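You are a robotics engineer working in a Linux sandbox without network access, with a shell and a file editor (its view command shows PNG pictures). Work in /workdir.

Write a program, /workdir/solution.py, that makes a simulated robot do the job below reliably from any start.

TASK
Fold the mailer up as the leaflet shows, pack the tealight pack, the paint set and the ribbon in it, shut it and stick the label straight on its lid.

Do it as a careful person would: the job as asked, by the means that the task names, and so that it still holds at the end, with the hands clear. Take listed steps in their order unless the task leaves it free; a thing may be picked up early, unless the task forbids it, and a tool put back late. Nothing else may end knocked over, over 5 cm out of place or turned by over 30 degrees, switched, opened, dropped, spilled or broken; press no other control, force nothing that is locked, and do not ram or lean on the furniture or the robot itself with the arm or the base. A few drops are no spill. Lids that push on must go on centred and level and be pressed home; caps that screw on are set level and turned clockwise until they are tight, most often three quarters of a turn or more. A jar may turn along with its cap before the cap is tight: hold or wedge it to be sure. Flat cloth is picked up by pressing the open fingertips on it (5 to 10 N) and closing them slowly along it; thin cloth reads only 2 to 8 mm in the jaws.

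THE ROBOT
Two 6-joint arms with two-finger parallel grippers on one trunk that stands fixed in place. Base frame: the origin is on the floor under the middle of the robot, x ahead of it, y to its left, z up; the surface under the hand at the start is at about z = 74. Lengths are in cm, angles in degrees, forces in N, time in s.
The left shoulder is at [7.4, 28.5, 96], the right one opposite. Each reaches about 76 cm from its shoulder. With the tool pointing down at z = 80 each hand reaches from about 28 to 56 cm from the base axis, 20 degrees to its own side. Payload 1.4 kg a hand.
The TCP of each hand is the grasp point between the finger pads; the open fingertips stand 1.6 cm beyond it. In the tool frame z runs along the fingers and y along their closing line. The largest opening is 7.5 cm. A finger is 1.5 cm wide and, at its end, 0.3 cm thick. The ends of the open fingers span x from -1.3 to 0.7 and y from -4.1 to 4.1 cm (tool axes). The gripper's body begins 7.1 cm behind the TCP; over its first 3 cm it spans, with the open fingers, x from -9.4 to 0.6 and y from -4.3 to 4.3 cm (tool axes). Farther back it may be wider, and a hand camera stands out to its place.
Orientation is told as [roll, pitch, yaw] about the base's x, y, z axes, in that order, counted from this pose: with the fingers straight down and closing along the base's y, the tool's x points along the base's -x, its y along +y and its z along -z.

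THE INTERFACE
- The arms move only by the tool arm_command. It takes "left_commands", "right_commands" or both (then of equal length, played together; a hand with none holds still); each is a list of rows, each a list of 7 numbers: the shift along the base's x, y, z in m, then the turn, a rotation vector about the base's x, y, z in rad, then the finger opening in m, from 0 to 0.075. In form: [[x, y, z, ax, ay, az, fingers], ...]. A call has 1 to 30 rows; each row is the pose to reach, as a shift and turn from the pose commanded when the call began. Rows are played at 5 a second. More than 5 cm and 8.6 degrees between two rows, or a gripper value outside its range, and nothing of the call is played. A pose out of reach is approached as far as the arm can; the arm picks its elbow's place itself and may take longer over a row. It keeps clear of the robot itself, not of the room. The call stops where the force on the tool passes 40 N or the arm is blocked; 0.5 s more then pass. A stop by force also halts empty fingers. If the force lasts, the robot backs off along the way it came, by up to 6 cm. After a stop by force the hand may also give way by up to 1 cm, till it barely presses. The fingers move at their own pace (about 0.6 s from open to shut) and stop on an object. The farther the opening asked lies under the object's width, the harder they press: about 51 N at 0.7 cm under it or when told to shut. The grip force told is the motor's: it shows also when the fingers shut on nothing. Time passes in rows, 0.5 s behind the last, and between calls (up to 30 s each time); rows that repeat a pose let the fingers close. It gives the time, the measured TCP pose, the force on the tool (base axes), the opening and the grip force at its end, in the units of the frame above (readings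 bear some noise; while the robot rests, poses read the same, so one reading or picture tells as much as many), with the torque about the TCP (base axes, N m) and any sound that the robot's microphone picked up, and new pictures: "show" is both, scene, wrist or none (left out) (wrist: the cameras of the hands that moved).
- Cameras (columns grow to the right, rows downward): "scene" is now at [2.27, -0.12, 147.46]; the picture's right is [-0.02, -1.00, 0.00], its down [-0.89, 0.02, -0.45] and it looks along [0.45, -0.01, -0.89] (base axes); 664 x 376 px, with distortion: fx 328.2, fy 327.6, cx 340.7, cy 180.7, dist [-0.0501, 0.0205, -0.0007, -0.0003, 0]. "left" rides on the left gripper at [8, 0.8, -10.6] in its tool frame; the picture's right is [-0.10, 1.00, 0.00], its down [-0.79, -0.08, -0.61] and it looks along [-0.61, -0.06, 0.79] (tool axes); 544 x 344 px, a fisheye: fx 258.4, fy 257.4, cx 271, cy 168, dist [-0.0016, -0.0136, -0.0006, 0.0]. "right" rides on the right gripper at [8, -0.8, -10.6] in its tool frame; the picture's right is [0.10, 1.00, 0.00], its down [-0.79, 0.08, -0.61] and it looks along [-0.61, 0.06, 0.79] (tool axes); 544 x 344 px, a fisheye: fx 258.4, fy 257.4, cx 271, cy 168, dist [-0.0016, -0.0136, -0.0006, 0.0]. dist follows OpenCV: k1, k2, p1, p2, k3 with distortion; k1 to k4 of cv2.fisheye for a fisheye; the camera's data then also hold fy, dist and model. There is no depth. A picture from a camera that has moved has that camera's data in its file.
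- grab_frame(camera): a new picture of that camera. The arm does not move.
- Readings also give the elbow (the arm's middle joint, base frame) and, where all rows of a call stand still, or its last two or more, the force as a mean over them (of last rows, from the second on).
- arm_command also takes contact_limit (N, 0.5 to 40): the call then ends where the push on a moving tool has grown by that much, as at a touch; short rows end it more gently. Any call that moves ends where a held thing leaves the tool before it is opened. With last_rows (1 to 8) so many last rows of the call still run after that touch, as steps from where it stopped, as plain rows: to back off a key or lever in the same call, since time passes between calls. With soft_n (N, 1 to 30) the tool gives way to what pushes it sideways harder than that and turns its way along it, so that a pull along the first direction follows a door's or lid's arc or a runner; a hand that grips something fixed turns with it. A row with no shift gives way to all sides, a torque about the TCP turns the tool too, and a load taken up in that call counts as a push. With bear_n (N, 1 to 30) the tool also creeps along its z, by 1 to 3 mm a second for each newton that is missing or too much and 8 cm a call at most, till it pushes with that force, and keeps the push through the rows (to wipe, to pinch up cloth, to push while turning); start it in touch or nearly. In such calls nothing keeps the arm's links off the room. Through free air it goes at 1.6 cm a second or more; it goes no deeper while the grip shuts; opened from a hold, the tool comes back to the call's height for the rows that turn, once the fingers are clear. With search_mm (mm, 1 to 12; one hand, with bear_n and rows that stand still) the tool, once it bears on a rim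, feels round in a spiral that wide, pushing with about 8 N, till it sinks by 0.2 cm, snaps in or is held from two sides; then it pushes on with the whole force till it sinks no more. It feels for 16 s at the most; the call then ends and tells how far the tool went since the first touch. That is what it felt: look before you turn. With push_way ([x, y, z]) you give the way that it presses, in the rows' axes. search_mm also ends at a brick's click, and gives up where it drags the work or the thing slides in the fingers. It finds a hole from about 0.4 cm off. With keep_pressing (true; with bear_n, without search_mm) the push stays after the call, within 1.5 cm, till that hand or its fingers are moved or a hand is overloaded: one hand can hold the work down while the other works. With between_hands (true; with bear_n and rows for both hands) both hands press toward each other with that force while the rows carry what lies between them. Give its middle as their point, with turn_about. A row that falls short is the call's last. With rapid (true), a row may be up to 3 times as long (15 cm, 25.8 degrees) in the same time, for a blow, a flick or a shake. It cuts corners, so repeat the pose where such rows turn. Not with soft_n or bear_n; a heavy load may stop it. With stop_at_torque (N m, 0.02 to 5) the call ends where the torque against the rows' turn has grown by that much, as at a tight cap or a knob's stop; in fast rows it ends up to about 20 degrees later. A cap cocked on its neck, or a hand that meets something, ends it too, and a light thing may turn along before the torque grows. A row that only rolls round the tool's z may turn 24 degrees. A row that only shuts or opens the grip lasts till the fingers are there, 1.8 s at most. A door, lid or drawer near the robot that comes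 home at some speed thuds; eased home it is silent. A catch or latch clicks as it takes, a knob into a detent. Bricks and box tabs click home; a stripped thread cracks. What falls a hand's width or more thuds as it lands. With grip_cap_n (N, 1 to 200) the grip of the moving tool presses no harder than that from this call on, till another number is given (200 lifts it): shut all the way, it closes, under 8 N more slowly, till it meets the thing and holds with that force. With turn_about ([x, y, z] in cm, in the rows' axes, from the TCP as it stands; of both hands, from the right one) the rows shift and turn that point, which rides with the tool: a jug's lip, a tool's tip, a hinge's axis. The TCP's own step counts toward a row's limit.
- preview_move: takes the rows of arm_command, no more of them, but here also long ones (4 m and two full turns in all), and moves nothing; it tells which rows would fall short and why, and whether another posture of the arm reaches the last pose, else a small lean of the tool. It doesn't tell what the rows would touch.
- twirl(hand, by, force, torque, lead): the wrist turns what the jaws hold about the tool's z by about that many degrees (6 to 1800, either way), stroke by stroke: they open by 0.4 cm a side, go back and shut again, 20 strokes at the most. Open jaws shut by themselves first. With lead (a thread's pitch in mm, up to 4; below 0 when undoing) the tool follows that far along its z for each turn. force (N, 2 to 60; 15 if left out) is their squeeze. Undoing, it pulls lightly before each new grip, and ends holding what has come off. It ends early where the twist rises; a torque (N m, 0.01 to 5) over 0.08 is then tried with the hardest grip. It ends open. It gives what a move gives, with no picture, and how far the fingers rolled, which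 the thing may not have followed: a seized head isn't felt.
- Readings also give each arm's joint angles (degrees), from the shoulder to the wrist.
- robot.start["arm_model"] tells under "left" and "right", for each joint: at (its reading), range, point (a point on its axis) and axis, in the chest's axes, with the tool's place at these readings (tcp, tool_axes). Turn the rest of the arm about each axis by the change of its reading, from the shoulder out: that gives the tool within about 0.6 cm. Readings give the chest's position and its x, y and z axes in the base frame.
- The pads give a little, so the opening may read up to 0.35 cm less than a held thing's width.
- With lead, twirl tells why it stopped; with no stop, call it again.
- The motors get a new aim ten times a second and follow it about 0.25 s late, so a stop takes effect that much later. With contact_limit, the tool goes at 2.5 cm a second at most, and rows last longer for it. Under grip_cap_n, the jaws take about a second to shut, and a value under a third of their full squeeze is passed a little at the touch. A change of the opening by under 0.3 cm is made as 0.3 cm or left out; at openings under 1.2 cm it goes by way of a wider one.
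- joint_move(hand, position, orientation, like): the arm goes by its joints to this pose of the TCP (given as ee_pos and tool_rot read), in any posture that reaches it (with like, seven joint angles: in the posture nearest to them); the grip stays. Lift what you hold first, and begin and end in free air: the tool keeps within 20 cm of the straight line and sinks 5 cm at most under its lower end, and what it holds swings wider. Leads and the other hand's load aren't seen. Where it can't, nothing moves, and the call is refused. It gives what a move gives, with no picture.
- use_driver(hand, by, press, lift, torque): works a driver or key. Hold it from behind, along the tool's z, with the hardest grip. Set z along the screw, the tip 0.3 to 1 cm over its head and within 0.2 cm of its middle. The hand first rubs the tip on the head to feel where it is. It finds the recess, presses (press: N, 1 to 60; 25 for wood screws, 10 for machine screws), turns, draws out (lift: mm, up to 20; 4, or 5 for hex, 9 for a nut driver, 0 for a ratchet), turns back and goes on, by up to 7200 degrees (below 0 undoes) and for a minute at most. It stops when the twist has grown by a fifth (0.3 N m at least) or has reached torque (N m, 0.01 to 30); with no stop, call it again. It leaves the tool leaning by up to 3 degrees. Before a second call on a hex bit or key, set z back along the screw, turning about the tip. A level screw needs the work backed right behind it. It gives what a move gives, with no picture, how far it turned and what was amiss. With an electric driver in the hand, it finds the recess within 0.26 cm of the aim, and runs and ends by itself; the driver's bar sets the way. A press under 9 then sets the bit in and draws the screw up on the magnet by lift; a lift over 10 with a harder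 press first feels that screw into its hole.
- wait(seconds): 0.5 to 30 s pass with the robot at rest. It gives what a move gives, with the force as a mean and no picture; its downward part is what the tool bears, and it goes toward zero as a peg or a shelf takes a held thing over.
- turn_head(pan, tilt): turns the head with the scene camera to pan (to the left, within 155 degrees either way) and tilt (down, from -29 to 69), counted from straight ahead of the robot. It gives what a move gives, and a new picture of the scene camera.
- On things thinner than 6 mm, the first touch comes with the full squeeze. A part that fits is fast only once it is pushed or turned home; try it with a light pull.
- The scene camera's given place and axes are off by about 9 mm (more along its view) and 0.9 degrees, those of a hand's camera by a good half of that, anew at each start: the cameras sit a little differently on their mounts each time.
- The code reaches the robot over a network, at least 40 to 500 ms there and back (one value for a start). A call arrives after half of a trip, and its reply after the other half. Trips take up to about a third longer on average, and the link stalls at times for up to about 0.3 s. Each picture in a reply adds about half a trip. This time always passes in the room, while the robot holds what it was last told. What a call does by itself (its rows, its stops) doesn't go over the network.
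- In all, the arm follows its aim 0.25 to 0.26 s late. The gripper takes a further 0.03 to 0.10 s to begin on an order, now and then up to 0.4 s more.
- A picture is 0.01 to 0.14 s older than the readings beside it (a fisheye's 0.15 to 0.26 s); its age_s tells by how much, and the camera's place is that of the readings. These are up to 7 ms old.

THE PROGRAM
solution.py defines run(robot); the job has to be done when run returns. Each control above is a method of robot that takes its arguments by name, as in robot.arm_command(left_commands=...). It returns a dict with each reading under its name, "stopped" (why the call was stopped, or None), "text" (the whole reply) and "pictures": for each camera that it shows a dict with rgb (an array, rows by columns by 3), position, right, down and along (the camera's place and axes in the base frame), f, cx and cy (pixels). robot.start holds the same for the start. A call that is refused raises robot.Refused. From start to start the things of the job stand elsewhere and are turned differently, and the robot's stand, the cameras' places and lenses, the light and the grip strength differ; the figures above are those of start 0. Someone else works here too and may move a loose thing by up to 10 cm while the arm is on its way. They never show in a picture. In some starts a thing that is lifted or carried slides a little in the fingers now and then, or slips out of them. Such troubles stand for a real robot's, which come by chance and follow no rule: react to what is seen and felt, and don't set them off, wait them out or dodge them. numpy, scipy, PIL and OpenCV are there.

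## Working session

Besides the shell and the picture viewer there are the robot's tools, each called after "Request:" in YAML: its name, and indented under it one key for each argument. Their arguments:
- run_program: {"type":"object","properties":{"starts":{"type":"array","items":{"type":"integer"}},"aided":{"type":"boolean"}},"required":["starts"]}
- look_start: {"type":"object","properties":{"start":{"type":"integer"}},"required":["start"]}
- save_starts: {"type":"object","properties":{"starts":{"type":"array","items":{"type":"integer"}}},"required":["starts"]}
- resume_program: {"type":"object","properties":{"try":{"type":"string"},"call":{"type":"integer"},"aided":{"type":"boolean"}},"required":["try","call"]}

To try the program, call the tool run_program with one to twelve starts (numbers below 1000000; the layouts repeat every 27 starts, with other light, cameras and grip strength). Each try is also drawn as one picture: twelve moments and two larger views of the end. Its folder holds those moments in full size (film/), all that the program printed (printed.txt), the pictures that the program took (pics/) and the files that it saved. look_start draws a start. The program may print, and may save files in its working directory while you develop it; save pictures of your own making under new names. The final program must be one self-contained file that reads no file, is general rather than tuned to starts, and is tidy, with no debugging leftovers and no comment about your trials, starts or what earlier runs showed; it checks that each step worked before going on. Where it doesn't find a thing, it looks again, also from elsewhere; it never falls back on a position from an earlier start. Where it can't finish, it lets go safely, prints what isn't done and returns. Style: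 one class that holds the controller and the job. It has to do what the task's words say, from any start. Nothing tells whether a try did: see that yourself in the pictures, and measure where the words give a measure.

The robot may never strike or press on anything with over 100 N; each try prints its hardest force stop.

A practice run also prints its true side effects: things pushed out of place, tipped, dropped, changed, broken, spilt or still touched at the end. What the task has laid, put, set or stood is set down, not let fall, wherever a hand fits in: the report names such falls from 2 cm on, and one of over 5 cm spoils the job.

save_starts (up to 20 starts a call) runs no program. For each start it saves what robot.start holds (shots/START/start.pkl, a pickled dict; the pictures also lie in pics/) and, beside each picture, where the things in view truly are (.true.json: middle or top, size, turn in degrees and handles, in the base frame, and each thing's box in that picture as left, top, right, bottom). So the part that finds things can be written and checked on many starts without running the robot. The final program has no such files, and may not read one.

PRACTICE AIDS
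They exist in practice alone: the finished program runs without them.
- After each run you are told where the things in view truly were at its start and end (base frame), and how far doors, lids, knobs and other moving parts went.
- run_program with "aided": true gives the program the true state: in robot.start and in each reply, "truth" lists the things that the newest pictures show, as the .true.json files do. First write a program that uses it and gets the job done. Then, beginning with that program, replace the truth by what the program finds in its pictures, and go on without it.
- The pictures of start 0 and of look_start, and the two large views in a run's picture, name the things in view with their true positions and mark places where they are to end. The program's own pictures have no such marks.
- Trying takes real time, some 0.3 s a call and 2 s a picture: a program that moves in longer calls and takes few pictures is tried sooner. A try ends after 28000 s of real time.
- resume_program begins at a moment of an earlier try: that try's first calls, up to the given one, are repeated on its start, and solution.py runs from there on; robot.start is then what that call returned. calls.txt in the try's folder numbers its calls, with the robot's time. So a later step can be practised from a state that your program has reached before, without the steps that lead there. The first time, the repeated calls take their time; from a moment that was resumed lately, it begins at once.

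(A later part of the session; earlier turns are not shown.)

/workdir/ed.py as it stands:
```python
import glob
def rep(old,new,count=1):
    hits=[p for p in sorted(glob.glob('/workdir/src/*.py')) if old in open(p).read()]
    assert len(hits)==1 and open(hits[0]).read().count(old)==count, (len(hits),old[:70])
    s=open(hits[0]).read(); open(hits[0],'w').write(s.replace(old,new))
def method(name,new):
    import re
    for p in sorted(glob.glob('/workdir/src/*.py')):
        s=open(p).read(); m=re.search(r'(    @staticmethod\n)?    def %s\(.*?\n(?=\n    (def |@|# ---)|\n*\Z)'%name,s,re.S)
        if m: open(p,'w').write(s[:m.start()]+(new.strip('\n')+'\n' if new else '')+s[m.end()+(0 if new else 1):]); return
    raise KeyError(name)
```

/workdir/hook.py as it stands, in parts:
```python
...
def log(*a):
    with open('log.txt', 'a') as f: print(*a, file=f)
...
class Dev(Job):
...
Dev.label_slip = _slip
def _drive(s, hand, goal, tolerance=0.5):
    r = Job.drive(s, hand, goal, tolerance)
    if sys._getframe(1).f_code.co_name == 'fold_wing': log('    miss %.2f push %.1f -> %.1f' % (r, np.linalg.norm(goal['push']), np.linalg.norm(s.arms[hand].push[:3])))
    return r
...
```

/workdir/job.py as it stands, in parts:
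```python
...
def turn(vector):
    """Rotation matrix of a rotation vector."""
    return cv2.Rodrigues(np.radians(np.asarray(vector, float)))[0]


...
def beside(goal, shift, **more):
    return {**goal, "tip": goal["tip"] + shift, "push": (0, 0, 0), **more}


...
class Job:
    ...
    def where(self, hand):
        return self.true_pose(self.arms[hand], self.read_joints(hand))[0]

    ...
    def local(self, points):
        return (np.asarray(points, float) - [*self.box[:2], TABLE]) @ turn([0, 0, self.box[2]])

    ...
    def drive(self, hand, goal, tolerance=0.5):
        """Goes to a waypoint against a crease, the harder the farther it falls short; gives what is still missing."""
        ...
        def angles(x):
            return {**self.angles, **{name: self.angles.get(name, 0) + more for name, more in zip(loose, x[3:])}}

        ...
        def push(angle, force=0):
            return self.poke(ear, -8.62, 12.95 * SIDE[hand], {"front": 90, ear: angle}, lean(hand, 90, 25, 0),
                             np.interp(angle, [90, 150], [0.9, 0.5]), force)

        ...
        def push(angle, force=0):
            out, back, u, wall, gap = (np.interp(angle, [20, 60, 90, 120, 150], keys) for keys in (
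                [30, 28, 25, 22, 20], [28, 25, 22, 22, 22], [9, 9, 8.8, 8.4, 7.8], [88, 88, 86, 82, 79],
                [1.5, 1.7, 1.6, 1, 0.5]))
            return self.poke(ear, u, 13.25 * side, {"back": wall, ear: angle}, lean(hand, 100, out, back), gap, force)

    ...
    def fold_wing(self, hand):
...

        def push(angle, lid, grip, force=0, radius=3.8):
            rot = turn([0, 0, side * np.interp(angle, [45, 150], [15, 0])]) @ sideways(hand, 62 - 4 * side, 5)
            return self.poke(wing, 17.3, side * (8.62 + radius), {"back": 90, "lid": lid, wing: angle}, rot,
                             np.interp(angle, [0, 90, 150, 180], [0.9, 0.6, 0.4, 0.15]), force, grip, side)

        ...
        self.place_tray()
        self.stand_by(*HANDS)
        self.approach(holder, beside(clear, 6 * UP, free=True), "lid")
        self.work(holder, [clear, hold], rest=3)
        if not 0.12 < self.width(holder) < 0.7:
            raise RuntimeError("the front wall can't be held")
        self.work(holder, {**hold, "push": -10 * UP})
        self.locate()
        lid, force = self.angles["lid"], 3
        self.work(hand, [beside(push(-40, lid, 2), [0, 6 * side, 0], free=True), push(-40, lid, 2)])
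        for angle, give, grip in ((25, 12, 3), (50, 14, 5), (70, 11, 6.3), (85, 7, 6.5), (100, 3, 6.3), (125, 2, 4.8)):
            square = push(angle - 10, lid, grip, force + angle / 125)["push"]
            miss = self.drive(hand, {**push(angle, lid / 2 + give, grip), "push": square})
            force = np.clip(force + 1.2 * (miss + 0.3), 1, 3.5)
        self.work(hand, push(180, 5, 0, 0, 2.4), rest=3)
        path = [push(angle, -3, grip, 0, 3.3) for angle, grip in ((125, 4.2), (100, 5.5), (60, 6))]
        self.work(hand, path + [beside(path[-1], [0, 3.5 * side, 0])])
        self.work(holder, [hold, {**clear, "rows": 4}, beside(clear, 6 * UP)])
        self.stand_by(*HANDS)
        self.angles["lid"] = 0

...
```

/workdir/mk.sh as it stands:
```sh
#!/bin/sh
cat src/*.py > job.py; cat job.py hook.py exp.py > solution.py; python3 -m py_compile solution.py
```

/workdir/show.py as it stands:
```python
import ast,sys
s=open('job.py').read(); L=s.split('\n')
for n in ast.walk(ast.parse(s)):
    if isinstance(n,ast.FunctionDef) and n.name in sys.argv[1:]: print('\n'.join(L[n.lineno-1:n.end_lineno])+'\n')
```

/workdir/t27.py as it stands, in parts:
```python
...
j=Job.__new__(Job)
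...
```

```bash
cd /workdir && python show.py move box_for settle aim command_for | head -90; PYTHONPATH=. python - <<'EOF'
from ed import *
rep('''        lid, force = self.angles["lid"], 3
        self.work(hand, [beside(push(-40, lid, 2), [0, 6 * side, 0], free=True), push(-40, lid, 2)])
        for angle, give, grip in ((25, 12, 3), (50, 14, 5), (70, 11, 6.3), (85, 7, 6.5), (100, 3, 6.3), (125, 2, 4.8)):
            square = push(angle - 10, lid, grip, force + angle / 125)["push"]
            miss = self.drive(hand, {**push(angle, lid / 2 + give, grip), "push": square})
            force = np.clip(force + 1.2 * (miss + 0.3), 1, 3.5)
        self.work(hand, push(180, 5, 0, 0, 2.4), rest=3)
        path = [push(angle, -3, grip, 0, 3.3) for angle, grip in ((125, 4.2), (100, 5.5), (60, 6))]
''','''        lid, force = self.angles["lid"], np.array([-2.0, 0, 0])
        self.work(hand, [beside(push(-40, lid, 2), [0, 6 * side, 0], free=True), push(-40, lid, 2)])
        for angle in range(21, 126, 13):
            give = np.interp(angle, [20, 50, 70, 100], [11, 13, 9, 2])
            goal = push(angle, lid / 2 + give, np.interp(angle, [25, 70, 100, 125], [3, 6.3, 6.3, 4.8]))
            self.work(hand, {**goal, "push": force})
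            force = turn([0, 0, 13 * side]) @ (force + goal["tip"] - self.local(self.where(hand)))
            force *= min(1, 8 / np.linalg.norm(force))
        self.work(hand, push(180, 5, 0, 2.4), rest=3)
        path = [push(angle, -3, grip, 3.3) for angle, grip in ((125, 4.2), (100, 5.5), (60, 6))]
''')
rep('''        def push(angle, lid, grip, force=0, radius=3.8):''','''        def push(angle, lid, grip, radius=3.5):''')
rep('''[0.9, 0.6, 0.4, 0.15]), force, grip, side)''','''[0.9, 0.6, 0.4, 0.15]), 0, grip, side)''')
EOF
python - <<'EOF'
import re
s=open('/workdir/hook.py').read()
s=s[:s.index('def _drive')]
open('/workdir/hook.py','w').write(s)
EOF
cat > exp.py <<'EOF'
RESUME=[('131_start181','lw'),('131_start194','lw'),('126_start160','lw'),('126_start155','lw')]
UNTIL='shut'
def fix(j):
    if not hasattr(j,'nearest') or j.nearest is None: j.nearest=30
    w=Dev.work
    def work(s,hand=None,path=None,**k):
        w(s,hand,path,**k)
        if sys._getframe(1).f_code.co_name=='fold_wing' and isinstance(path,dict) and 'push' in path and path['tip'][2]>8:
            log('    miss',(path['tip']-s.local(s.where(hand))).round(1),'push',np.round(path['push'],1))
    Dev.work=work
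EOF
./mk.sh; python show.py fold_wing
```

```text
    def aim(self, hand):
        arm = self.arms[hand]
        return waypoint(*self.true_pose(arm, arm.q), arm.grip)

    def command_for(self, arm):
        """The row to command so that the soft joints come to arm.q and push with arm.push."""
        at, rot, points, axes = self.fk(arm, arm.q)
        torque = np.cross(axes, (at + rot @ TIP - points) / 100) @ arm.push[:3] + axes @ arm.push[3:] / 100
        q = arm.q + arm.lag[0] + (arm.lag[1] - arm.lag[0]) * (arm.way + 1) / 2 + np.degrees(torque / STIFFNESS)
        return *self.fk(arm, np.clip(q, arm.limits[:, 0] + 0.5, arm.limits[:, 1] - 0.5))[:2], arm.grip

    def move(self, step=2.5, rest=1, frame=None, **paths):
        """Moves one or both hands through waypoints, in the base frame or in the one that frame gives for a hand."""
        options = {key: paths.pop(key) for key in list(paths) if key not in HANDS}
        paths = {hand: path if isinstance(path, list) else [path] for hand, path in paths.items()}
        rows, before = {hand: [] for hand in paths}, {hand: dict(vars(self.arms[hand])) for hand in paths}
        try:
            for index in range(max(map(len, paths.values()))):
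                goals = {hand: path[index] if index < len(path) else {} for hand, path in paths.items()}
                self.add_rows(rows, {hand: self.placed(goal, frame(hand)) if frame else goal
                                     for hand, goal in goals.items()}, step)
        except RuntimeError:
            for hand, state in before.items():
                vars(self.arms[hand]).update(state)
            raise
        self.play({hand: poses + poses[-1:] * rest for hand, poses in rows.items()}, **options)

    def settle(self, hand):
        """Learns how far each joint trails and takes out what is left of the miss, unless the hand is held back."""
        arm, usual = self.arms[hand], np.array([-FRICTION, FRICTION])
        lag, strain = arm.lag.copy(), self.strain(hand)
        for _ in range(3):
            if np.linalg.norm(self.where(hand) - self.aim(hand)["tip"]) < 0.1:
                return
            for joint, miss in enumerate(arm.q - self.read_joints(hand)):
                if abs(arm.way[joint]) == 1 and abs(miss) < 1.5:
                    arm.lag[int(arm.way[joint] > 0), joint] += miss
                if abs(miss) > 0.06:
                    arm.way[joint] = np.sign(miss)
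            arm.lag = np.clip(arm.lag, usual - 1, usual + 1)
            self.play({hand: [self.command_for(arm)] * 2})
            if self.strain(hand) > strain + 5:
                arm.lag = lag
                return self.play({hand: [self.command_for(arm)] * 2})

    def box_for(self, hand):
        """The mailer's place; a hand that holds it keeps the one that it took hold in or has carried it to."""
        held = self.arms[hand].held_box
        return self.box if held is None else held

    def fold_wing(self, hand):
        """Swings a wing round into the jaws and squeezes it flat on the lid, so that it stays at a right angle."""
        side, wing = SIDE[hand], hand + "_wing"

        def push(angle, lid, grip, radius=3.5):
            rot = turn([0, 0, side * np.interp(angle, [45, 150], [15, 0])]) @ sideways(hand, 62 - 4 * side, 5)
            return self.poke(wing, 17.3, side * (8.62 + radius), {"back": 90, "lid": lid, wing: angle}, rot,
                             np.interp(angle, [0, 90, 150, 180], [0.9, 0.6, 0.4, 0.15]), 0, grip, side)

        holder, hold = OTHER[hand], self.pinch(OTHER[hand], 90, station=2)
        clear = beside(hold, [-1.8, 0, 0], grip=5)
        self.place_tray()
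        self.stand_by(*HANDS)
        self.approach(holder, beside(clear, 6 * UP, free=True), "lid")
        self.work(holder, [clear, hold], rest=3)
        if not 0.12 < self.width(holder) < 0.7:
            raise RuntimeError("the front wall can't be held")
        self.work(holder, {**hold, "push": -10 * UP})
        self.locate()
        lid, force = self.angles["lid"], np.array([-2.0, 0, 0])
        self.work(hand, [beside(push(-40, lid, 2), [0, 6 * side, 0], free=True), push(-40, lid, 2)])
        for angle in range(21, 126, 13):
            give = np.interp(angle, [20, 50, 70, 100], [11, 13, 9, 2])
            goal = push(angle, lid / 2 + give, np.interp(angle, [25, 70, 100, 125], [3, 6.3, 6.3, 4.8]))
            self.work(hand, {**goal, "push": force})
            force = turn([0, 0, 13 * side]) @ (force + goal["tip"] - self.local(self.where(hand)))
            force *= min(1, 8 / np.linalg.norm(force))
        self.work(hand, push(180, 5, 0, 2.4), rest=3)
        path = [push(angle, -3, grip, 3.3) for angle, grip in ((125, 4.2), (100, 5.5), (60, 6))]
        self.work(hand, path + [beside(path[-1], [0, 3.5 * side, 0])])
        self.work(holder, [hold, {**clear, "rows": 4}, beside(clear, 6 * UP)])
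        self.stand_by(*HANDS)
        self.angles["lid"] = 0
```

Request:
resume_program:
  try: "131_start181"
  call: 586
  aided: true

```text
start 181: the program ran to its end; ended at 727 s after 136 calls; force stops 0; side effects: none; picture: runs/134_start181/film.png
truly, at the start (base frame, cm): mailer middle [32.4, -11.7, 74.1], turned -71.0 degrees; tealight pack middle [30.7, -48.8, 75.9], turned -56.0 degrees; mailer inside top [32.8, -11.6, 74.3], turned -71.0 degrees; paint set middle [38.4, -44.1, 75.9], turned -63.0 degrees; ribbon middle [46.1, -39.4, 75.8], turned -59.0 degrees; label middle [39.2, 31.0, 81.5], turned -88.0 degrees; mailer left outer wall middle [28.1, 0.5, 74.1], turned to -0.0 degrees (shut 90.0, open 0.0); mailer left wall top middle [26.9, 3.8, 74.1], turned to 0.0 degrees (shut 90.0, open 0.0); mailer left front ear middle [20.2, -3.3, 74.1], turned to -0.0 degrees (shut 90.0, open 0.0); mailer left inner wall middle [25.8, 7.0, 74.1], turned to 0.0 degrees (shut 90.0, open 0.0); project board middle [38.4, -44.1, 74.4], turned -59.0 degrees; mailer left back ear middle [36.6, 2.4, 74.1], turned to 0.0 degrees (shut 90.0, open 0.0); mailer front wall middle [24.1, -14.7, 74.1], turned to 0.0 degrees (shut 90.0, open 0.0); mailer right inner wall middle [39.0, -30.5, 74.1], turned to 0.0 degrees (shut 90.0, open 0.0); mailer right front ear middle [28.2, -25.9, 74.1], turned to -0.0 degrees (shut 90.0, open 0.0); mailer right wall top middle [37.9, -27.3, 74.1], turned to 0.0 degrees (shut 90.0, open 0.0)
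truly, at the end (base frame, cm): mailer middle [38.8, -6.2, 74.1], turned -92.0 degrees; tealight pack middle [39.3, -1.0, 75.3], turned -2.0 degrees; mailer inside top [39.2, -6.2, 74.3], turned -92.0 degrees; paint set middle [38.4, -12.0, 75.3], turned -3.0 degrees; ribbon middle [38.6, -6.8, 75.2], turned -47.0 degrees; label middle [39.2, 31.0, 81.5], turned -88.0 degrees; label feeder middle [44.2, 31.2, 77.7], turned -88.0 degrees; project board middle [38.4, -44.1, 74.4], turned -59.0 degrees; mailer right lid wing middle [41.8, -14.9, 85.9], turned to 91.9 degrees (shut 90.0, open 0.0); mailer left lid wing middle [42.4, 2.3, 85.9], turned to 93.0 degrees (shut 90.0, open 0.0); mailer right wall top middle [38.5, -15.7, 80.5], turned to 89.1 degrees (shut 90.0, open 0.0); mailer left wall top middle [39.2, 3.3, 80.4], turned to 91.1 degrees (shut 90.0, open 0.0); mailer right outer wall middle [38.5, -16.0, 77.3], turned to 89.6 degrees (shut 90.0, open 0.0); mailer left outer wall middle [39.2, 3.7, 77.3], turned to 89.6 degrees (shut 90.0, open 0.0); mailer right inner wall middle [38.5, -15.3, 77.4], turned to 90.3 degrees (shut 90.0, open 0.0); mailer left inner wall middle [39.2, 3.0, 77.3], turned to 88.3 degrees (shut 90.0, open 0.0)
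truly, parts that move: mailer left outer wall turns from 90 (shut) to 0 (open) degrees: -0 at the start, -0 to 89.6 on the way, 89.6 at the end; mailer left wall top turns from 90 (shut) to 0 (open) degrees: 0 at the start, 0 to 91.1 on the way, 91.1 at the end; mailer left front ear turns from 90 (shut) to 0 (open) degrees: -0 at the start, -0 to -0 on the way, -0 at the end; mailer left inner wall turns from 90 (shut) to 0 (open) degrees: 0 at the start, 0 to 88.3 on the way, 88.3 at the end; mailer left back ear turns from 90 (shut) to 0 (open) degrees: 0 at the start, 0 to 0 on the way, 0 at the end; mailer front wall turns from 90 (shut) to 0 (open) degrees: 0 at the start, 0 to 91.2 on the way, 89.9 at the end; mailer right inner wall turns from 90 (shut) to 0 (open) degrees: 0 at the start, 0 to 90.3 on the way, 90.3 at the end; mailer right front ear turns from 90 (shut) to 0 (open) degrees: -0 at the start, -0 to -0 on the way, -0 at the end
```

```bash
cd /workdir && grep -n 'work:\|miss\|is_bent\|TROUBLE\|^==\|fold_wing:153' runs/134_start181/log.txt | cut -c1-120 | head -64
```

```text
2:== lw call 586 t=606 cpu=1 [39.67 -6.   -0.48] ri=90 rfe=90 rt=89 ro=90 rbe=90 F=89 rw=-3 lbe=90 lo=90 lt=91 B=91 li=8
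11:[604] fold_wing:1530  lw=20 L=4 | d[-0.1,-0.1,1] L[6.1,12.6,11.7]F[2,0,-1]g3.0/0
12:    miss [0.1 0.  0.2] push [-2.  0.  0.]
13:[606] fold_wing:1530  lw=30 | d[-0.1,-0.1,1] L[5.5,12.3,11.7]F[3,2,0]g3.7/0
14:    miss [0.1 0.1 0.1] push [-1.8 -0.4  0.2]
15:[608] fold_wing:1530  lw=36 | d[-0.1,-0.1,1] L[5.4,12.3,11.7]F[3,2,0]g4.6/0
16:    miss [-0.2 -0.1  0.1] push [-1.6 -0.7  0.3]
17:[610] fold_wing:1530  lw=50 | d[-0.2,-0.1,1] L[5.2,11.8,11.8]F[0,3,1]g5.5/0
18:    miss [ 0.  -0.2  0.1] push [-1.5 -1.2  0.4]
19:[612] fold_wing:1530  lw=70 L=2 | d[-0.2,-0.1,1] L[5.1,10.8,11.8]F[0,3,0]g6.3/0
20:    miss [0.4 0.1 0.2] push [-1.1 -1.7  0.5]
21:[614] fold_wing:1530  lw=86 L=-2 | d[-0.2,-0.1,1] L[5.2,9.8,12.4]F[-2,1,0]g6.4/0
22:    miss [ 0.3  0.1 -0.1] push [-0.4 -1.8  0.7]
23:[616] fold_wing:1530  lw=99 L=-5 | d[-0.2,-0.1,1] L[5.4,8.8,12.4]F[0,2,0]g6.4/0
24:    miss [ 0.3  0.2 -0.1] push [ 0.3 -1.6  0.5]
25:[618] fold_wing:1530  lw=109 L=-7 | d[-0.2,-0.1,1] L[5.4,8.0,12.5]F[-2,2,0]g5.5/1
26:    miss [ 0.   0.  -0.1] push [ 0.8 -1.3  0.5]
27:[620] fold_wing:1530  lw=118 T=-2 | d[-0.1,-0.1,1] L[5.5,7.3,12.4]F[-1,2,0]g4.8/1
28:    miss [-0.1 -0.1 -0.1] push [ 1.1 -1.   0.3]
29:[622] fold_wing:1533  lw=172 L=4 T=0 | d[-0.1,-0.2,1] L[5.0,6.5,12.0]F[0,4,2]g0.5/58
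30:    miss [ 0.  -0.3 -0.3] push [0. 0. 0.]
31:[624] fold_wing:1535  lw=93 L=-3 | d[-0.1,-0.2,1] L[6.2,15.1,11.9]F[2,0,-1]g6.1/0
32:[626] fold_wing:1536   | d[-0.1,-0.2,1] R[-7.4,-1.9,9.5]F[0,0,-1]g5.0/0
33:[628] fold_wing:1537   | d[-0.1,-0.2,1] L[-3.7,28.0,17.1]F[2,0,0]g0.0/44 R[-2.5,-28.1,17.2]F[1,0,-1]g0.0/44
35:    is_bent left_wing True
36:== tuck call 630 t=641 cpu=2 [39.62 -6.05 -0.81] ri=90 rfe=90 rt=89 ro=90 rbe=90 F=90 rw=-3 lbe=90 lw=93 lo=90 lt=91 
61:== rw call 678 t=688 cpu=2 [39.92 -6.03 -1.75] ri=90 rfe=90 rt=89 ro=90 rbe=90 F=90 lbe=90 lw=93 lo=90 lt=91 B=91 li=
72:[696] fold_wing:1530  rw=21 | d[-0.1,0.1,1] R[5.5,-12.4,11.9]F[2,-1,0]g3.0/0
73:    miss [ 0.2 -0.2 -0.1] push [-2.  0.  0.]
74:[698] fold_wing:1530  rw=24 | d[-0.1,0.1,1] R[5.2,-12.3,11.9]F[3,0,0]g3.7/0
75:    miss [-0.1 -0.2 -0.3] push [-1.8  0.2 -0.1]
76:[700] fold_wing:1530  rw=28 | d[-0.1,0.1,1] R[5.2,-12.3,11.9]F[2,-2,-1]g4.6/0
77:    miss [-0.4  0.1 -0.4] push [-1.8  0.5 -0.4]
78:[702] fold_wing:1530  rw=43 | d[-0.1,0.0,1] R[4.9,-11.9,11.5]F[1,-1,1]g5.5/0
79:    miss [-0.1  0.3  0. ] push [-2.   1.1 -0.8]
80:[704] fold_wing:1530  rw=64 | d[-0.1,0.0,-0] R[4.6,-11.0,11.5]F[0,-2,1]g6.3/0
81:    miss [0.4 0.1 0.2] push [-1.7  1.8 -0.7]
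82:[706] fold_wing:1530  rw=78 L=6 | d[-0.1,0.0,-0] R[4.9,-10.0,11.7]F[0,-3,1]g6.3/0
83:    miss [0.  0.1 0.1] push [-0.9  2.2 -0.5]
84:[708] fold_wing:1530  rw=92 L=2 | d[-0.1,0.0,-0] R[5.0,-9.1,11.9]F[-2,-1,1]g6.3/0
85:    miss [0.1 0.1 0.2] push [-0.4  2.4 -0.4]
86:[710] fold_wing:1530  rw=106 L=-1 | d[-0.1,0.0,-0] R[4.9,-8.0,11.9]F[-1,0,0]g5.6/0
87:    miss [-0.  -0.   0.1] push [ 0.3  2.4 -0.2]
88:[712] fold_wing:1530  rw=118 L=-3 | d[-0.1,0.0,1] R[4.9,-7.1,12.1]F[-1,-2,0]g4.8/1
89:    miss [-0.1 -0.  -0.1] push [ 0.8  2.3 -0.1]
90:[714] fold_wing:1533  rw=172 L=5 | d[-0.1,0.0,1] R[5.2,-6.9,11.9]F[-2,-5,4]g0.5/58
91:    miss [-0.2  0.7 -0.1] push [0. 0. 0.]
92:[716] fold_wing:1535  rw=92 | d[-0.1,0.1,1] R[6.3,-15.2,12.1]F[-1,0,0]g6.1/0
93:[718] fold_wing:1536   | d[-0.2,0.0,1] L[-7.7,2.3,9.0]F[0,0,0]g5.0/0
94:[720] fold_wing:1537   | d[-0.2,0.0,1] L[-4.6,28.0,17.1]F[2,0,0]g0.0/44 R[-1.7,-28.0,17.3]F[1,0,-1]g0.0/45
96:    is_bent right_wing True
97:== shut call 722 t=726 cpu=3 [39.26 -6.28 -3.22] ri=90 rfe=90 rt=89 ro=90 rbe=90 F=90 rw=92 lbe=90 lw=93 lo=90 lt=91 
```

Request:
resume_program:
  try: "126_start160"
  call: 587
  aided: true

```text
start 160: the program ran to its end; ended at 1133 s after 163 calls; force stops 0; side effects: none; picture: runs/135_start160/film.png
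truly, at the start (base frame, cm): mailer middle [32.3, 7.5, 74.1], turned -101.0 degrees; tealight pack middle [51.6, -28.2, 75.9], turned 91.0 degrees; mailer inside top [32.7, 7.4, 74.3], turned -101.0 degrees; paint set middle [42.6, -27.9, 75.9], turned 84.0 degrees; ribbon middle [33.6, -27.6, 75.8], turned 88.0 degrees; label middle [39.5, 41.0, 81.5], turned -90.0 degrees; mailer right inner wall middle [28.5, -12.1, 74.1], turned to 0.0 degrees (shut 90.0, open 0.0); mailer right wall top middle [29.2, -8.7, 74.1], turned to 0.0 degrees (shut 90.0, open 0.0); project board middle [42.6, -27.9, 74.4], turned 88.0 degrees; mailer right back ear middle [38.5, -5.9, 74.1], turned to 0.0 degrees (shut 90.0, open 0.0); mailer right outer wall middle [29.8, -5.3, 74.1], turned to -0.0 degrees (shut 90.0, open 0.0); mailer front wall middle [23.6, 9.1, 74.1], turned to 0.0 degrees (shut 90.0, open 0.0); mailer right lid wing middle [47.4, -6.6, 74.1], turned to 0.0 degrees (shut 90.0, open 0.0); mailer left front ear middle [26.0, 20.9, 74.1], turned to -0.0 degrees (shut 90.0, open 0.0); mailer right front ear middle [21.5, -2.7, 74.1], turned to -0.0 degrees (shut 90.0, open 0.0); mailer left outer wall middle [34.7, 20.2, 74.1], turned to -0.0 degrees (shut 90.0, open 0.0)
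truly, at the end (base frame, cm): mailer middle [40.7, -2.0, 74.1], turned -92.0 degrees; tealight pack middle [40.4, 3.5, 75.3], turned -1.0 degrees; mailer inside top [41.1, -2.0, 74.3], turned -92.0 degrees; paint set middle [40.4, -7.7, 75.3], turned -3.0 degrees; ribbon middle [40.5, -2.4, 75.2], turned 62.0 degrees; label middle [39.5, 41.0, 81.5], turned -90.0 degrees; project board middle [42.6, -27.9, 74.4], turned 88.0 degrees; label feeder middle [44.5, 41.0, 77.7], turned -90.0 degrees; mailer right lid wing middle [43.5, -10.5, 85.9], turned to 96.4 degrees (shut 90.0, open 0.0); mailer left lid wing middle [44.1, 6.4, 85.9], turned to 94.5 degrees (shut 90.0, open 0.0); mailer right wall top middle [40.4, -11.5, 80.5], turned to 87.6 degrees (shut 90.0, open 0.0); mailer left wall top middle [41.0, 7.5, 80.5], turned to 89.9 degrees (shut 90.0, open 0.0); mailer right outer wall middle [40.4, -11.9, 77.3], turned to 89.6 degrees (shut 90.0, open 0.0); mailer left front ear middle [37.9, 7.6, 77.2], turned to 89.5 degrees (shut 90.0, open 0.0); mailer left outer wall middle [41.0, 7.8, 77.3], turned to 89.6 degrees (shut 90.0, open 0.0); mailer right front ear middle [37.3, -11.4, 77.2], turned to 89.5 degrees (shut 90.0, open 0.0)
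truly, parts that move: mailer right inner wall turns from 90 (shut) to 0 (open) degrees: 0 at the start, 0 to 111.3 on the way, 91.8 at the end; mailer right wall top turns from 90 (shut) to 0 (open) degrees: 0 at the start, 0 to 90.6 on the way, 87.6 at the end; mailer right back ear turns from 90 (shut) to 0 (open) degrees: 0 at the start, -77 to 164 on the way, 89.5 at the end; mailer right outer wall turns from 90 (shut) to 0 (open) degrees: -0 at the start, -0 to 90.4 on the way, 89.6 at the end; mailer front wall turns from 90 (shut) to 0 (open) degrees: 0 at the start, 0 to 118.6 on the way, 89.9 at the end; mailer right lid wing turns from 90 (shut) to 0 (open) degrees: 0 at the start, -16.2 to 172 on the way, 96.4 at the end; mailer left front ear turns from 90 (shut) to 0 (open) degrees: -0 at the start, -0.4 to 169.1 on the way, 89.5 at the end; mailer right front ear turns from 90 (shut) to 0 (open) degrees: -0 at the start, -0 to 170.1 on the way, 89.5 at the end
```

```bash
cd /workdir && grep -n 'miss\|is_bent\|TROUBLE\|^==\|fold_wing:153[0-5]' runs/135_start160/log.txt | cut -c1-110 | head -64
```

```text
2:== lw call 587 t=914 cpu=1 [38.71 -0.09 -0.48] li=89 lt=90 lfe=90 lo=90 lbe=90 ri=90 rt=89 B=91 L=-15 F=89 r
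12:[605] fold_wing:1530  F=91 lw=14 | d[-0.1,-0.3,0] L[6.1,12.5,11.7]F[2,0,0]g3.0/0
13:    miss [0.2 0.1 0.2] push [-2.  0.  0.]
14:[607] fold_wing:1530  lw=20 | d[-0.1,-0.3,0] L[5.6,12.5,11.7]F[3,0,-2]g3.6/0
15:    miss [ 0.1 -0.   0.2] push [-1.8 -0.3  0.2]
16:[609] fold_wing:1530  lw=29 | d[-0.1,-0.3,0] L[5.3,12.3,11.7]F[3,2,-1]g4.6/0
17:    miss [ 0.  -0.1  0.1] push [-1.6 -0.7  0.4]
18:[611] fold_wing:1530  lw=33 | d[-0.2,-0.3,1] L[5.6,12.0,12.0]F[0,2,0]g5.6/0
19:    miss [-0.3 -0.4 -0.1] push [-1.4 -1.2  0.5]
20:[613] fold_wing:1530  lw=40 | d[-0.2,-0.3,1] L[6.0,11.4,12.2]F[1,3,0]g6.3/0
21:    miss [-0.5 -0.5 -0.1] push [-1.2 -1.9  0.4]
22:[615] fold_wing:1530  lw=55 | d[-0.2,-0.3,1] L[5.9,10.5,12.2]F[0,4,0]g6.3/0
23:    miss [-0.4 -0.5  0. ] push [-1.1 -2.8  0.3]
24:[617] fold_wing:1530  lw=97 L=-3 | d[-0.2,-0.3,1] L[5.5,8.6,12.7]F[-1,2,-1]g6.3/0
25:    miss [ 0.3  0.5 -0.3] push [-0.8 -3.5  0.3]
26:[619] fold_wing:1530  lw=111 L=-6 | d[-0.2,-0.3,1] L[5.2,7.5,12.8]F[-2,0,0]g5.6/1
27:    miss [ 0.3  0.6 -0.4] push [ 0.2 -3.1  0. ]
28:[621] fold_wing:1530  lw=121 T=-1 | d[-0.2,-0.3,1] L[5.5,6.8,12.7]F[-2,2,1]g4.8/0
29:    miss [-0.1  0.3 -0.3] push [ 1.  -2.3 -0.4]
30:[623] fold_wing:1533  lw=172 L=5 | d[-0.2,-0.4,1] L[4.9,6.4,12.4]F[-2,3,4]g0.5/60
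31:    miss [ 0.1 -0.1 -0.6] push [0. 0. 0.]
32:[625] fold_wing:1535  lw=95 | d[-0.2,-0.4,1] L[6.5,15.1,12.2]F[1,-1,0]g6.1/0
36:    is_bent left_wing True
37:== tuck call 631 t=969 cpu=2 [38.48 -0.04 -0.26] li=89 lt=90 lfe=90 lo=90 lbe=90 ri=90 rt=89 lw=95 B=90 F=9
76:== rw call 706 t=1074 cpu=3 [40.12 -0.79 -0.62] li=89 lt=90 lfe=90 lo=90 lbe=90 ri=92 rt=88 lw=95 B=91 F=90
86:[724] fold_wing:1530  rw=21 | d[-0.0,-0.2,0] R[5.6,-12.4,12.1]F[1,-1,0]g3.0/0
87:    miss [ 0.1 -0.2 -0.3] push [-2.  0.  0.]
88:[726] fold_wing:1530  rw=24 | d[-0.0,-0.2,0] R[5.3,-12.3,12.0]F[2,0,0]g3.6/0
89:    miss [-0.2 -0.1 -0.4] push [-1.9  0.3 -0.3]
90:[728] fold_wing:1530  rw=28 | d[-0.1,-0.2,0] R[5.3,-12.3,12.1]F[3,-2,0]g4.6/0
91:    miss [-0.5  0.1 -0.6] push [-2.   0.6 -0.6]
92:[730] fold_wing:1530  rw=44 | d[-0.1,-0.2,-0] R[4.9,-11.9,11.7]F[2,-2,1]g5.5/0
93:    miss [-0.1  0.3 -0.2] push [-2.3  1.3 -1.2]
94:[732] fold_wing:1530  rw=70 | d[-0.1,-0.2,-0] R[4.4,-10.9,11.4]F[0,-3,0]g6.3/0
95:    miss [0.5 0.  0.3] push [-2.   2.1 -1.4]
96:[734] fold_wing:1530  rw=86 | d[-0.1,-0.2,-0] R[4.4,-9.9,11.5]F[-2,-2,1]g6.3/0
97:    miss [ 0.5 -0.   0.4] push [-1.   2.5 -1.1]
98:[736] fold_wing:1530  rw=98 | d[-0.1,-0.2,-0] R[5.1,-9.0,12.0]F[-2,-1,0]g6.3/0
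99:    miss [ 0. -0.  0.] push [ 0.   2.5 -0.7]
100:[738] fold_wing:1530  rw=110 | d[-0.1,-0.2,-0] R[4.9,-8.0,12.0]F[-2,-2,1]g5.6/0
101:    miss [-0.1 -0.   0. ] push [ 0.6  2.4 -0.7]
102:[740] fold_wing:1530  rw=122 L=-3 | d[-0.1,-0.2,-0] R[5.0,-7.2,12.1]F[-2,-1,1]g4.8/0
103:    miss [-0.2  0.  -0.1] push [ 1.   2.2 -0.7]
104:[742] fold_wing:1533  rw=172 L=4 | d[-0.1,-0.1,0] R[5.1,-6.8,12.1]F[-2,-5,2]g0.5/60
105:    miss [-0.1  0.6 -0.3] push [0. 0. 0.]
106:[744] fold_wing:1535  rw=96 | d[-0.0,-0.2,-2] R[6.6,-15.0,12.6]F[-1,0,0]g6.0/0
110:    is_bent right_wing True
111:== shut call 750 t=1131 cpu=4 [40.22 -1.93 -1.55] li=89 lt=90 lfe=90 lo=90 lbe=90 ri=92 rt=88 lw=94 B=90 L
```

```bash
cd /workdir && : > exp.py && ./mk.sh && cp job.py solution.py && cp job.py old/job_run136.py && python -m py_compile solution.py && awk 'length>120' solution.py | wc -l; grep -n 'open(\|pickle\|truth\|log(' solution.py; grep -n '#' solution.py | cut -c1-130; grep -c 'self.drive(' solution.py; python -m pyflakes solution.py 2>&1 | head; wc -l solution.py
```

```text
0
499:        tint, lit = np.log(red * blue / green ** 2), red + green + blue > 150
506:        warmth = np.log(red / blue)
618:        thin = cv2.morphologyEx(np.log(green / red), cv2.MORPH_TOPHAT, np.ones((5, 5)))
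729:        plan, x, y = self.plan_view(camera, np.log(blue ** 3 / red ** 2), height + size[2] / 2, 0.2)
36:# Panels of the flat blank: parent, the way from the crease to the free edge, corners (the first lies on the crease).
57:# Points of the table that have to be free for the blank, to fold its right and left side, and to pack and shut it.
63:# Each thing's size, how well a picture has to match it (anywhere, and where it is expected), and the height that it
64:# lies at; for those to pack, their place across the mailer and the tool's outward lean there.
152:    # ---------------------------------------------------------------- kinematics
228:    # ---------------------------------------------------------------- motion
387:    # ---------------------------------------------------------------- the mailer's frame
442:    # ---------------------------------------------------------------- cameras
510:    # ---------------------------------------------------------------- seeing the mailer
673:    # ---------------------------------------------------------------- seeing the other things
843:    # ---------------------------------------------------------------- calibration
951:    # ---------------------------------------------------------------- placing the blank, raising the front wall
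1132:    # ---------------------------------------------------------------- back wall, ears and side walls
1369:    # ---------------------------------------------------------------- packing
1499:    # ---------------------------------------------------------------- shutting the lid
1637:    # ---------------------------------------------------------------- the label
1763:    # ---------------------------------------------------------------- the job
1
python3.13: No module named pyflakes
1846 solution.py
```

Request:
run_program:
  starts: [182,183,184,185,186,187,189,190,191,192,193,208]

```text
start 182: the program ran to its end; ended at 836 s after 830 calls; force stops 0; side effects: none; picture: runs/136_start182/film.png
truly, at the start (base frame, cm): mailer middle [42.3, -8.4, 74.1], turned -112.0 degrees; tealight pack middle [59.2, -42.9, 75.9], turned 106.0 degrees; mailer inside top [42.7, -8.6, 74.3], turned -112.0 degrees; paint set middle [50.4, -45.0, 75.9], turned 99.0 degrees; ribbon middle [41.7, -47.1, 75.8], turned 103.0 degrees; label middle [49.5, 31.0, 81.5], turned -90.0 degrees; mailer right inner wall middle [34.7, -26.8, 74.1], turned to 0.0 degrees (shut 90.0, open 0.0); mailer right wall top middle [36.0, -23.7, 74.1], turned to 0.0 degrees (shut 90.0, open 0.0); mailer front wall middle [34.2, -5.1, 74.1], turned to 0.0 degrees (shut 90.0, open 0.0); mailer right outer wall middle [37.3, -20.4, 74.1], turned to -0.0 degrees (shut 90.0, open 0.0); mailer left front ear middle [38.9, 6.0, 74.1], turned to -0.0 degrees (shut 90.0, open 0.0); mailer right back ear middle [45.7, -22.8, 74.1], turned to 0.0 degrees (shut 90.0, open 0.0); mailer right front ear middle [29.7, -16.2, 74.1], turned to -0.0 degrees (shut 90.0, open 0.0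); project board middle [50.4, -45.0, 74.4], turned 103.0 degrees; mailer right lid wing middle [54.2, -25.3, 74.1], turned to 0.0 degrees (shut 90.0, open 0.0); mailer left outer wall middle [47.3, 3.6, 74.1], turned to -0.0 degrees (shut 90.0, open 0.0)
truly, at the end (base frame, cm): mailer middle [37.8, -4.2, 74.1], turned -88.0 degrees; label middle [37.9, -4.2, 80.4], turned -90.0 degrees; project board middle [50.4, -45.0, 74.4], turned 103.0 degrees; mailer right wall top middle [38.1, -13.7, 80.4], turned to 90.5 degrees (shut 90.0, open 0.0); label feeder middle [54.5, 31.0, 77.7], turned -90.0 degrees; mailer right outer wall middle [38.1, -14.1, 77.3], turned to 89.6 degrees (shut 90.0, open 0.0); mailer right inner wall middle [38.1, -13.4, 77.3], turned to 88.9 degrees (shut 90.0, open 0.0); mailer right lid wing middle [38.1, -12.8, 77.9], turned to 92.1 degrees (shut 90.0, open 0.0); mailer left wall top middle [37.6, 5.3, 80.5], turned to 90.0 degrees (shut 90.0, open 0.0); mailer lid middle [37.8, -4.2, 80.2], turned to 91.2 degrees (shut 90.0, open 0.0); mailer front wall middle [32.1, -4.4, 77.3], turned to 89.2 degrees (shut 90.0, open 0.0); mailer left outer wall middle [37.6, 5.6, 77.3], turned to 89.6 degrees (shut 90.0, open 0.0); mailer left inner wall middle [37.6, 4.9, 77.4], turned to 89.4 degrees (shut 90.0, open 0.0); mailer left lid wing middle [37.7, 4.4, 77.9], turned to 92.0 degrees (shut 90.0, open 0.0); mailer back wall middle [43.4, -4.1, 77.3], turned to 91.2 degrees (shut 90.0, open 0.0)
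truly, parts that move: mailer right inner wall turns from 90 (shut) to 0 (open) degrees: 0 at the start, 0 to 111.8 on the way, 88.9 at the end; mailer right wall top turns from 90 (shut) to 0 (open) degrees: 0 at the start, 0 to 91.8 on the way, 90.5 at the end; mailer front wall turns from 90 (shut) to 0 (open) degrees: 0 at the start, 0 to 115.9 on the way, 89.2 at the end; mailer right outer wall turns from 90 (shut) to 0 (open) degrees: -0 at the start, -0 to 90.4 on the way, 89.6 at the end; mailer left front ear turns from 90 (shut) to 0 (open) degrees: -0 at the start, -0.7 to 170.9 on the way, 89.5 at the end; mailer right back ear turns from 90 (shut) to 0 (open) degrees: 0 at the start, -77.9 to 158.1 on the way, 89.5 at the end; mailer right front ear turns from 90 (shut) to 0 (open) degrees: -0 at the start, -0 to 171 on the way, 89.5 at the end; mailer right lid wing turns from 90 (shut) to 0 (open) degrees: 0 at the start, -20.2 to 172 on the way, 92.1 at the end
The mailer is folded, packed, shut and labelled.

start 183: the program ran to its end; ended at 809 s after 813 calls; force stops 0; side effects: none; picture: runs/136_start183/film.png
truly, at the start (base frame, cm): mailer middle [42.9, 12.0, 74.1], turned -108.0 degrees; tealight pack middle [48.7, -39.5, 75.9], turned -9.0 degrees; mailer inside top [43.3, 11.9, 74.3], turned -108.0 degrees; paint set middle [50.5, -30.6, 75.9], turned -16.0 degrees; ribbon middle [52.3, -21.8, 75.8], turned -12.0 degrees; label middle [49.5, 46.0, 81.5], turned -90.0 degrees; mailer left front ear middle [38.4, 26.1, 74.1], turned to -0.0 degrees (shut 90.0, open 0.0); label feeder middle [54.5, 46.0, 77.7], turned -90.0 degrees; project board middle [50.5, -30.6, 74.4], turned -12.0 degrees; mailer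 left inner wall middle [49.1, 30.9, 74.1], turned to 0.0 degrees (shut 90.0, open 0.0); mailer left wall top middle [48.0, 27.7, 74.1], turned to 0.0 degrees (shut 90.0, open 0.0); mailer left outer wall middle [46.9, 24.3, 74.1], turned to -0.0 degrees (shut 90.0, open 0.0); mailer front wall middle [34.6, 14.7, 74.1], turned to 0.0 degrees (shut 90.0, open 0.0); yellow t-shirt middle [66.7, -47.9, 77.4], its own corners (two of the hem, then the upper outer ends) [[76.4, -44.7, 74.3], [67.1, -44.4, 74.1], [59.8, -40.7, 74.4], [70.1, -57.5, 74.1]], the middle of its top edge [57.2, -52.0, 75.1], 23% lying open
truly, at the end (base frame, cm): label middle [39.7, -2.3, 80.4], turned -95.0 degrees; label feeder middle [54.5, 46.0, 77.7], turned -90.0 degrees; project board middle [50.5, -30.6, 74.4], turned -12.0 degrees; mailer right wall top middle [38.8, -11.7, 80.5], turned to 87.4 degrees (shut 90.0, open 0.0); mailer right outer wall middle [38.8, -12.0, 77.3], turned to 89.6 degrees (shut 90.0, open 0.0); mailer right inner wall middle [38.8, -11.3, 77.4], turned to 92.0 degrees (shut 90.0, open 0.0); mailer left wall top middle [39.3, 7.4, 80.4], turned to 91.3 degrees (shut 90.0, open 0.0); mailer left outer wall middle [39.3, 7.7, 77.3], turned to 89.6 degrees (shut 90.0, open 0.0); mailer left inner wall middle [39.2, 7.0, 77.3], turned to 88.0 degrees (shut 90.0, open 0.0); yellow t-shirt middle [66.7, -47.9, 77.4], its own corners (two of the hem, then the upper outer ends) [[76.4, -44.7, 74.3], [67.1, -44.4, 74.1], [59.8, -40.7, 74.4], [70.1, -57.5, 74.1]], the middle of its top edge [57.2, -52.0, 75.1], 23% lying open; mailer lid middle [39.1, -2.2, 80.2], turned to 91.3 degrees (shut 90.0, open 0.0)
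truly, parts that move: mailer left front ear turns from 90 (shut) to 0 (open) degrees: -0 at the start, -0.4 to 171.1 on the way, 89.5 at the end; mailer left inner wall turns from 90 (shut) to 0 (open) degrees: 0 at the start, 0 to 105.8 on the way, 88 at the end; mailer left wall top turns from 90 (shut) to 0 (open) degrees: 0 at the start, 0 to 98 on the way, 91.3 at the end; mailer left outer wall turns from 90 (shut) to 0 (open) degrees: -0 at the start, -0 to 90.4 on the way, 89.6 at the end; mailer front wall turns from 90 (shut) to 0 (open) degrees: 0 at the start, 0 to 115.8 on the way, 89.2 at the end; mailer left back ear turns from 90 (shut) to 0 (open) degrees: 0 at the start, -42.2 to 171.8 on the way, 89.5 at the end; mailer right inner wall turns from 90 (shut) to 0 (open) degrees: 0 at the start, 0 to 111.5 on the way, 92 at the end; mailer back wall turns from 90 (shut) to 0 (open) degrees: -0 at the start, -0.3 to 162.5 on the way, 91.1 at the end
The mailer is folded, packed, shut and labelled.

start 184: the program ran to its end; ended at 941 s after 878 calls; force stops 0; side effects: none; picture: runs/136_start184/film.png
truly, at the start (base frame, cm): mailer middle [35.7, -5.8, 74.1], turned -96.0 degrees; tealight pack middle [65.2, -32.5, 75.9], turned 87.0 degrees; mailer inside top [36.1, -5.8, 74.3], turned -96.0 degrees; paint set middle [56.2, -31.5, 75.9], turned 80.0 degrees; ribbon middle [47.3, -30.5, 75.8], turned 84.0 degrees; label middle [44.5, 36.0, 81.5], turned -90.0 degrees; mailer right inner wall middle [33.8, -25.6, 74.1], turned to 0.0 degrees (shut 90.0, open 0.0); mailer right wall top middle [34.1, -22.2, 74.1], turned to 0.0 degrees (shut 90.0, open 0.0); mailer right outer wall middle [34.5, -18.7, 74.1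], turned to -0.0 degrees (shut 90.0, open 0.0); mailer left front ear middle [28.2, 7.0, 74.1], turned to -0.0 degrees (shut 90.0, open 0.0); mailer front wall middle [27.0, -4.9, 74.1], turned to 0.0 degrees (shut 90.0, open 0.0); mailer right back ear middle [43.2, -18.5, 74.1], turned to 0.0 degrees (shut 90.0, open 0.0); mailer left outer wall middle [37.0, 7.2, 74.1], turned to -0.0 degrees (shut 90.0, open 0.0); mailer right front ear middle [25.9, -16.9, 74.1], turned to -0.0 degrees (shut 90.0, open 0.0); mailer left wall top middle [37.3, 10.7, 74.1], turned to 0.0 degrees (shut 90.0, open 0.0); mailer left inner wall middle [37.6, 14.1, 74.1], turned to 0.0 degrees (shut 90.0, open 0.0)
truly, at the end (base frame, cm): mailer middle [39.3, -1.2, 74.1], turned -91.0 degrees; label middle [39.7, -1.2, 80.4], turned -94.0 degrees; label feeder middle [49.5, 36.0, 77.7], turned -90.0 degrees; mailer right wall top middle [39.2, -10.7, 80.5], turned to 89.3 degrees (shut 90.0, open 0.0); project board middle [56.7, -31.8, 74.4], turned 83.0 degrees; mailer right outer wall middle [39.1, -11.1, 77.3], turned to 89.6 degrees (shut 90.0, open 0.0); mailer right inner wall middle [39.2, -10.4, 77.4], turned to 90.0 degrees (shut 90.0, open 0.0); mailer left wall top middle [39.5, 8.3, 80.4], turned to 90.5 degrees (shut 90.0, open 0.0); mailer left outer wall middle [39.5, 8.6, 77.3], turned to 89.6 degrees (shut 90.0, open 0.0); yellow t-shirt middle [61.7, -57.9, 77.4], its own corners (two of the hem, then the upper outer ends) [[71.4, -54.7, 74.3], [62.1, -54.4, 74.1], [54.8, -50.7, 74.4], [65.1, -67.5, 74.1]], the middle of its top edge [52.2, -62.0, 75.1], 23% lying open; mailer left inner wall middle [39.5, 7.9, 77.3], turned to 88.8 degrees (shut 90.0, open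 0.0)
truly, parts that move: mailer right inner wall turns from 90 (shut) to 0 (open) degrees: 0 at the start, 0 to 111.2 on the way, 90 at the end; mailer right wall top turns from 90 (shut) to 0 (open) degrees: 0 at the start, -0.1 to 97.8 on the way, 89.3 at the end; mailer right outer wall turns from 90 (shut) to 0 (open) degrees: -0 at the start, -0.1 to 90.3 on the way, 89.6 at the end; mailer left front ear turns from 90 (shut) to 0 (open) degrees: -0 at the start, -0.6 to 170.2 on the way, 89.5 at the end; mailer front wall turns from 90 (shut) to 0 (open) degrees: 0 at the start, 0 to 118.8 on the way, 89.2 at the end; mailer right back ear turns from 90 (shut) to 0 (open) degrees: 0 at the start, -74.3 to 162.2 on the way, 89.5 at the end; mailer left outer wall turns from 90 (shut) to 0 (open) degrees: -0 at the start, -0 to 90.4 on the way, 89.6 at the end; mailer right front ear turns from 90 (shut) to 0 (open) degrees: -0 at the start, -0 to 170.1 on the way, 89.5 at the end
Trying to raise the front wall: the mailer doesn't look as it should.
The mailer is folded, packed, shut and labelled.

start 185: the program ran to its end; ended at 844 s after 810 calls; force stops 0; side effects: none; picture: runs/136_start185/film.png
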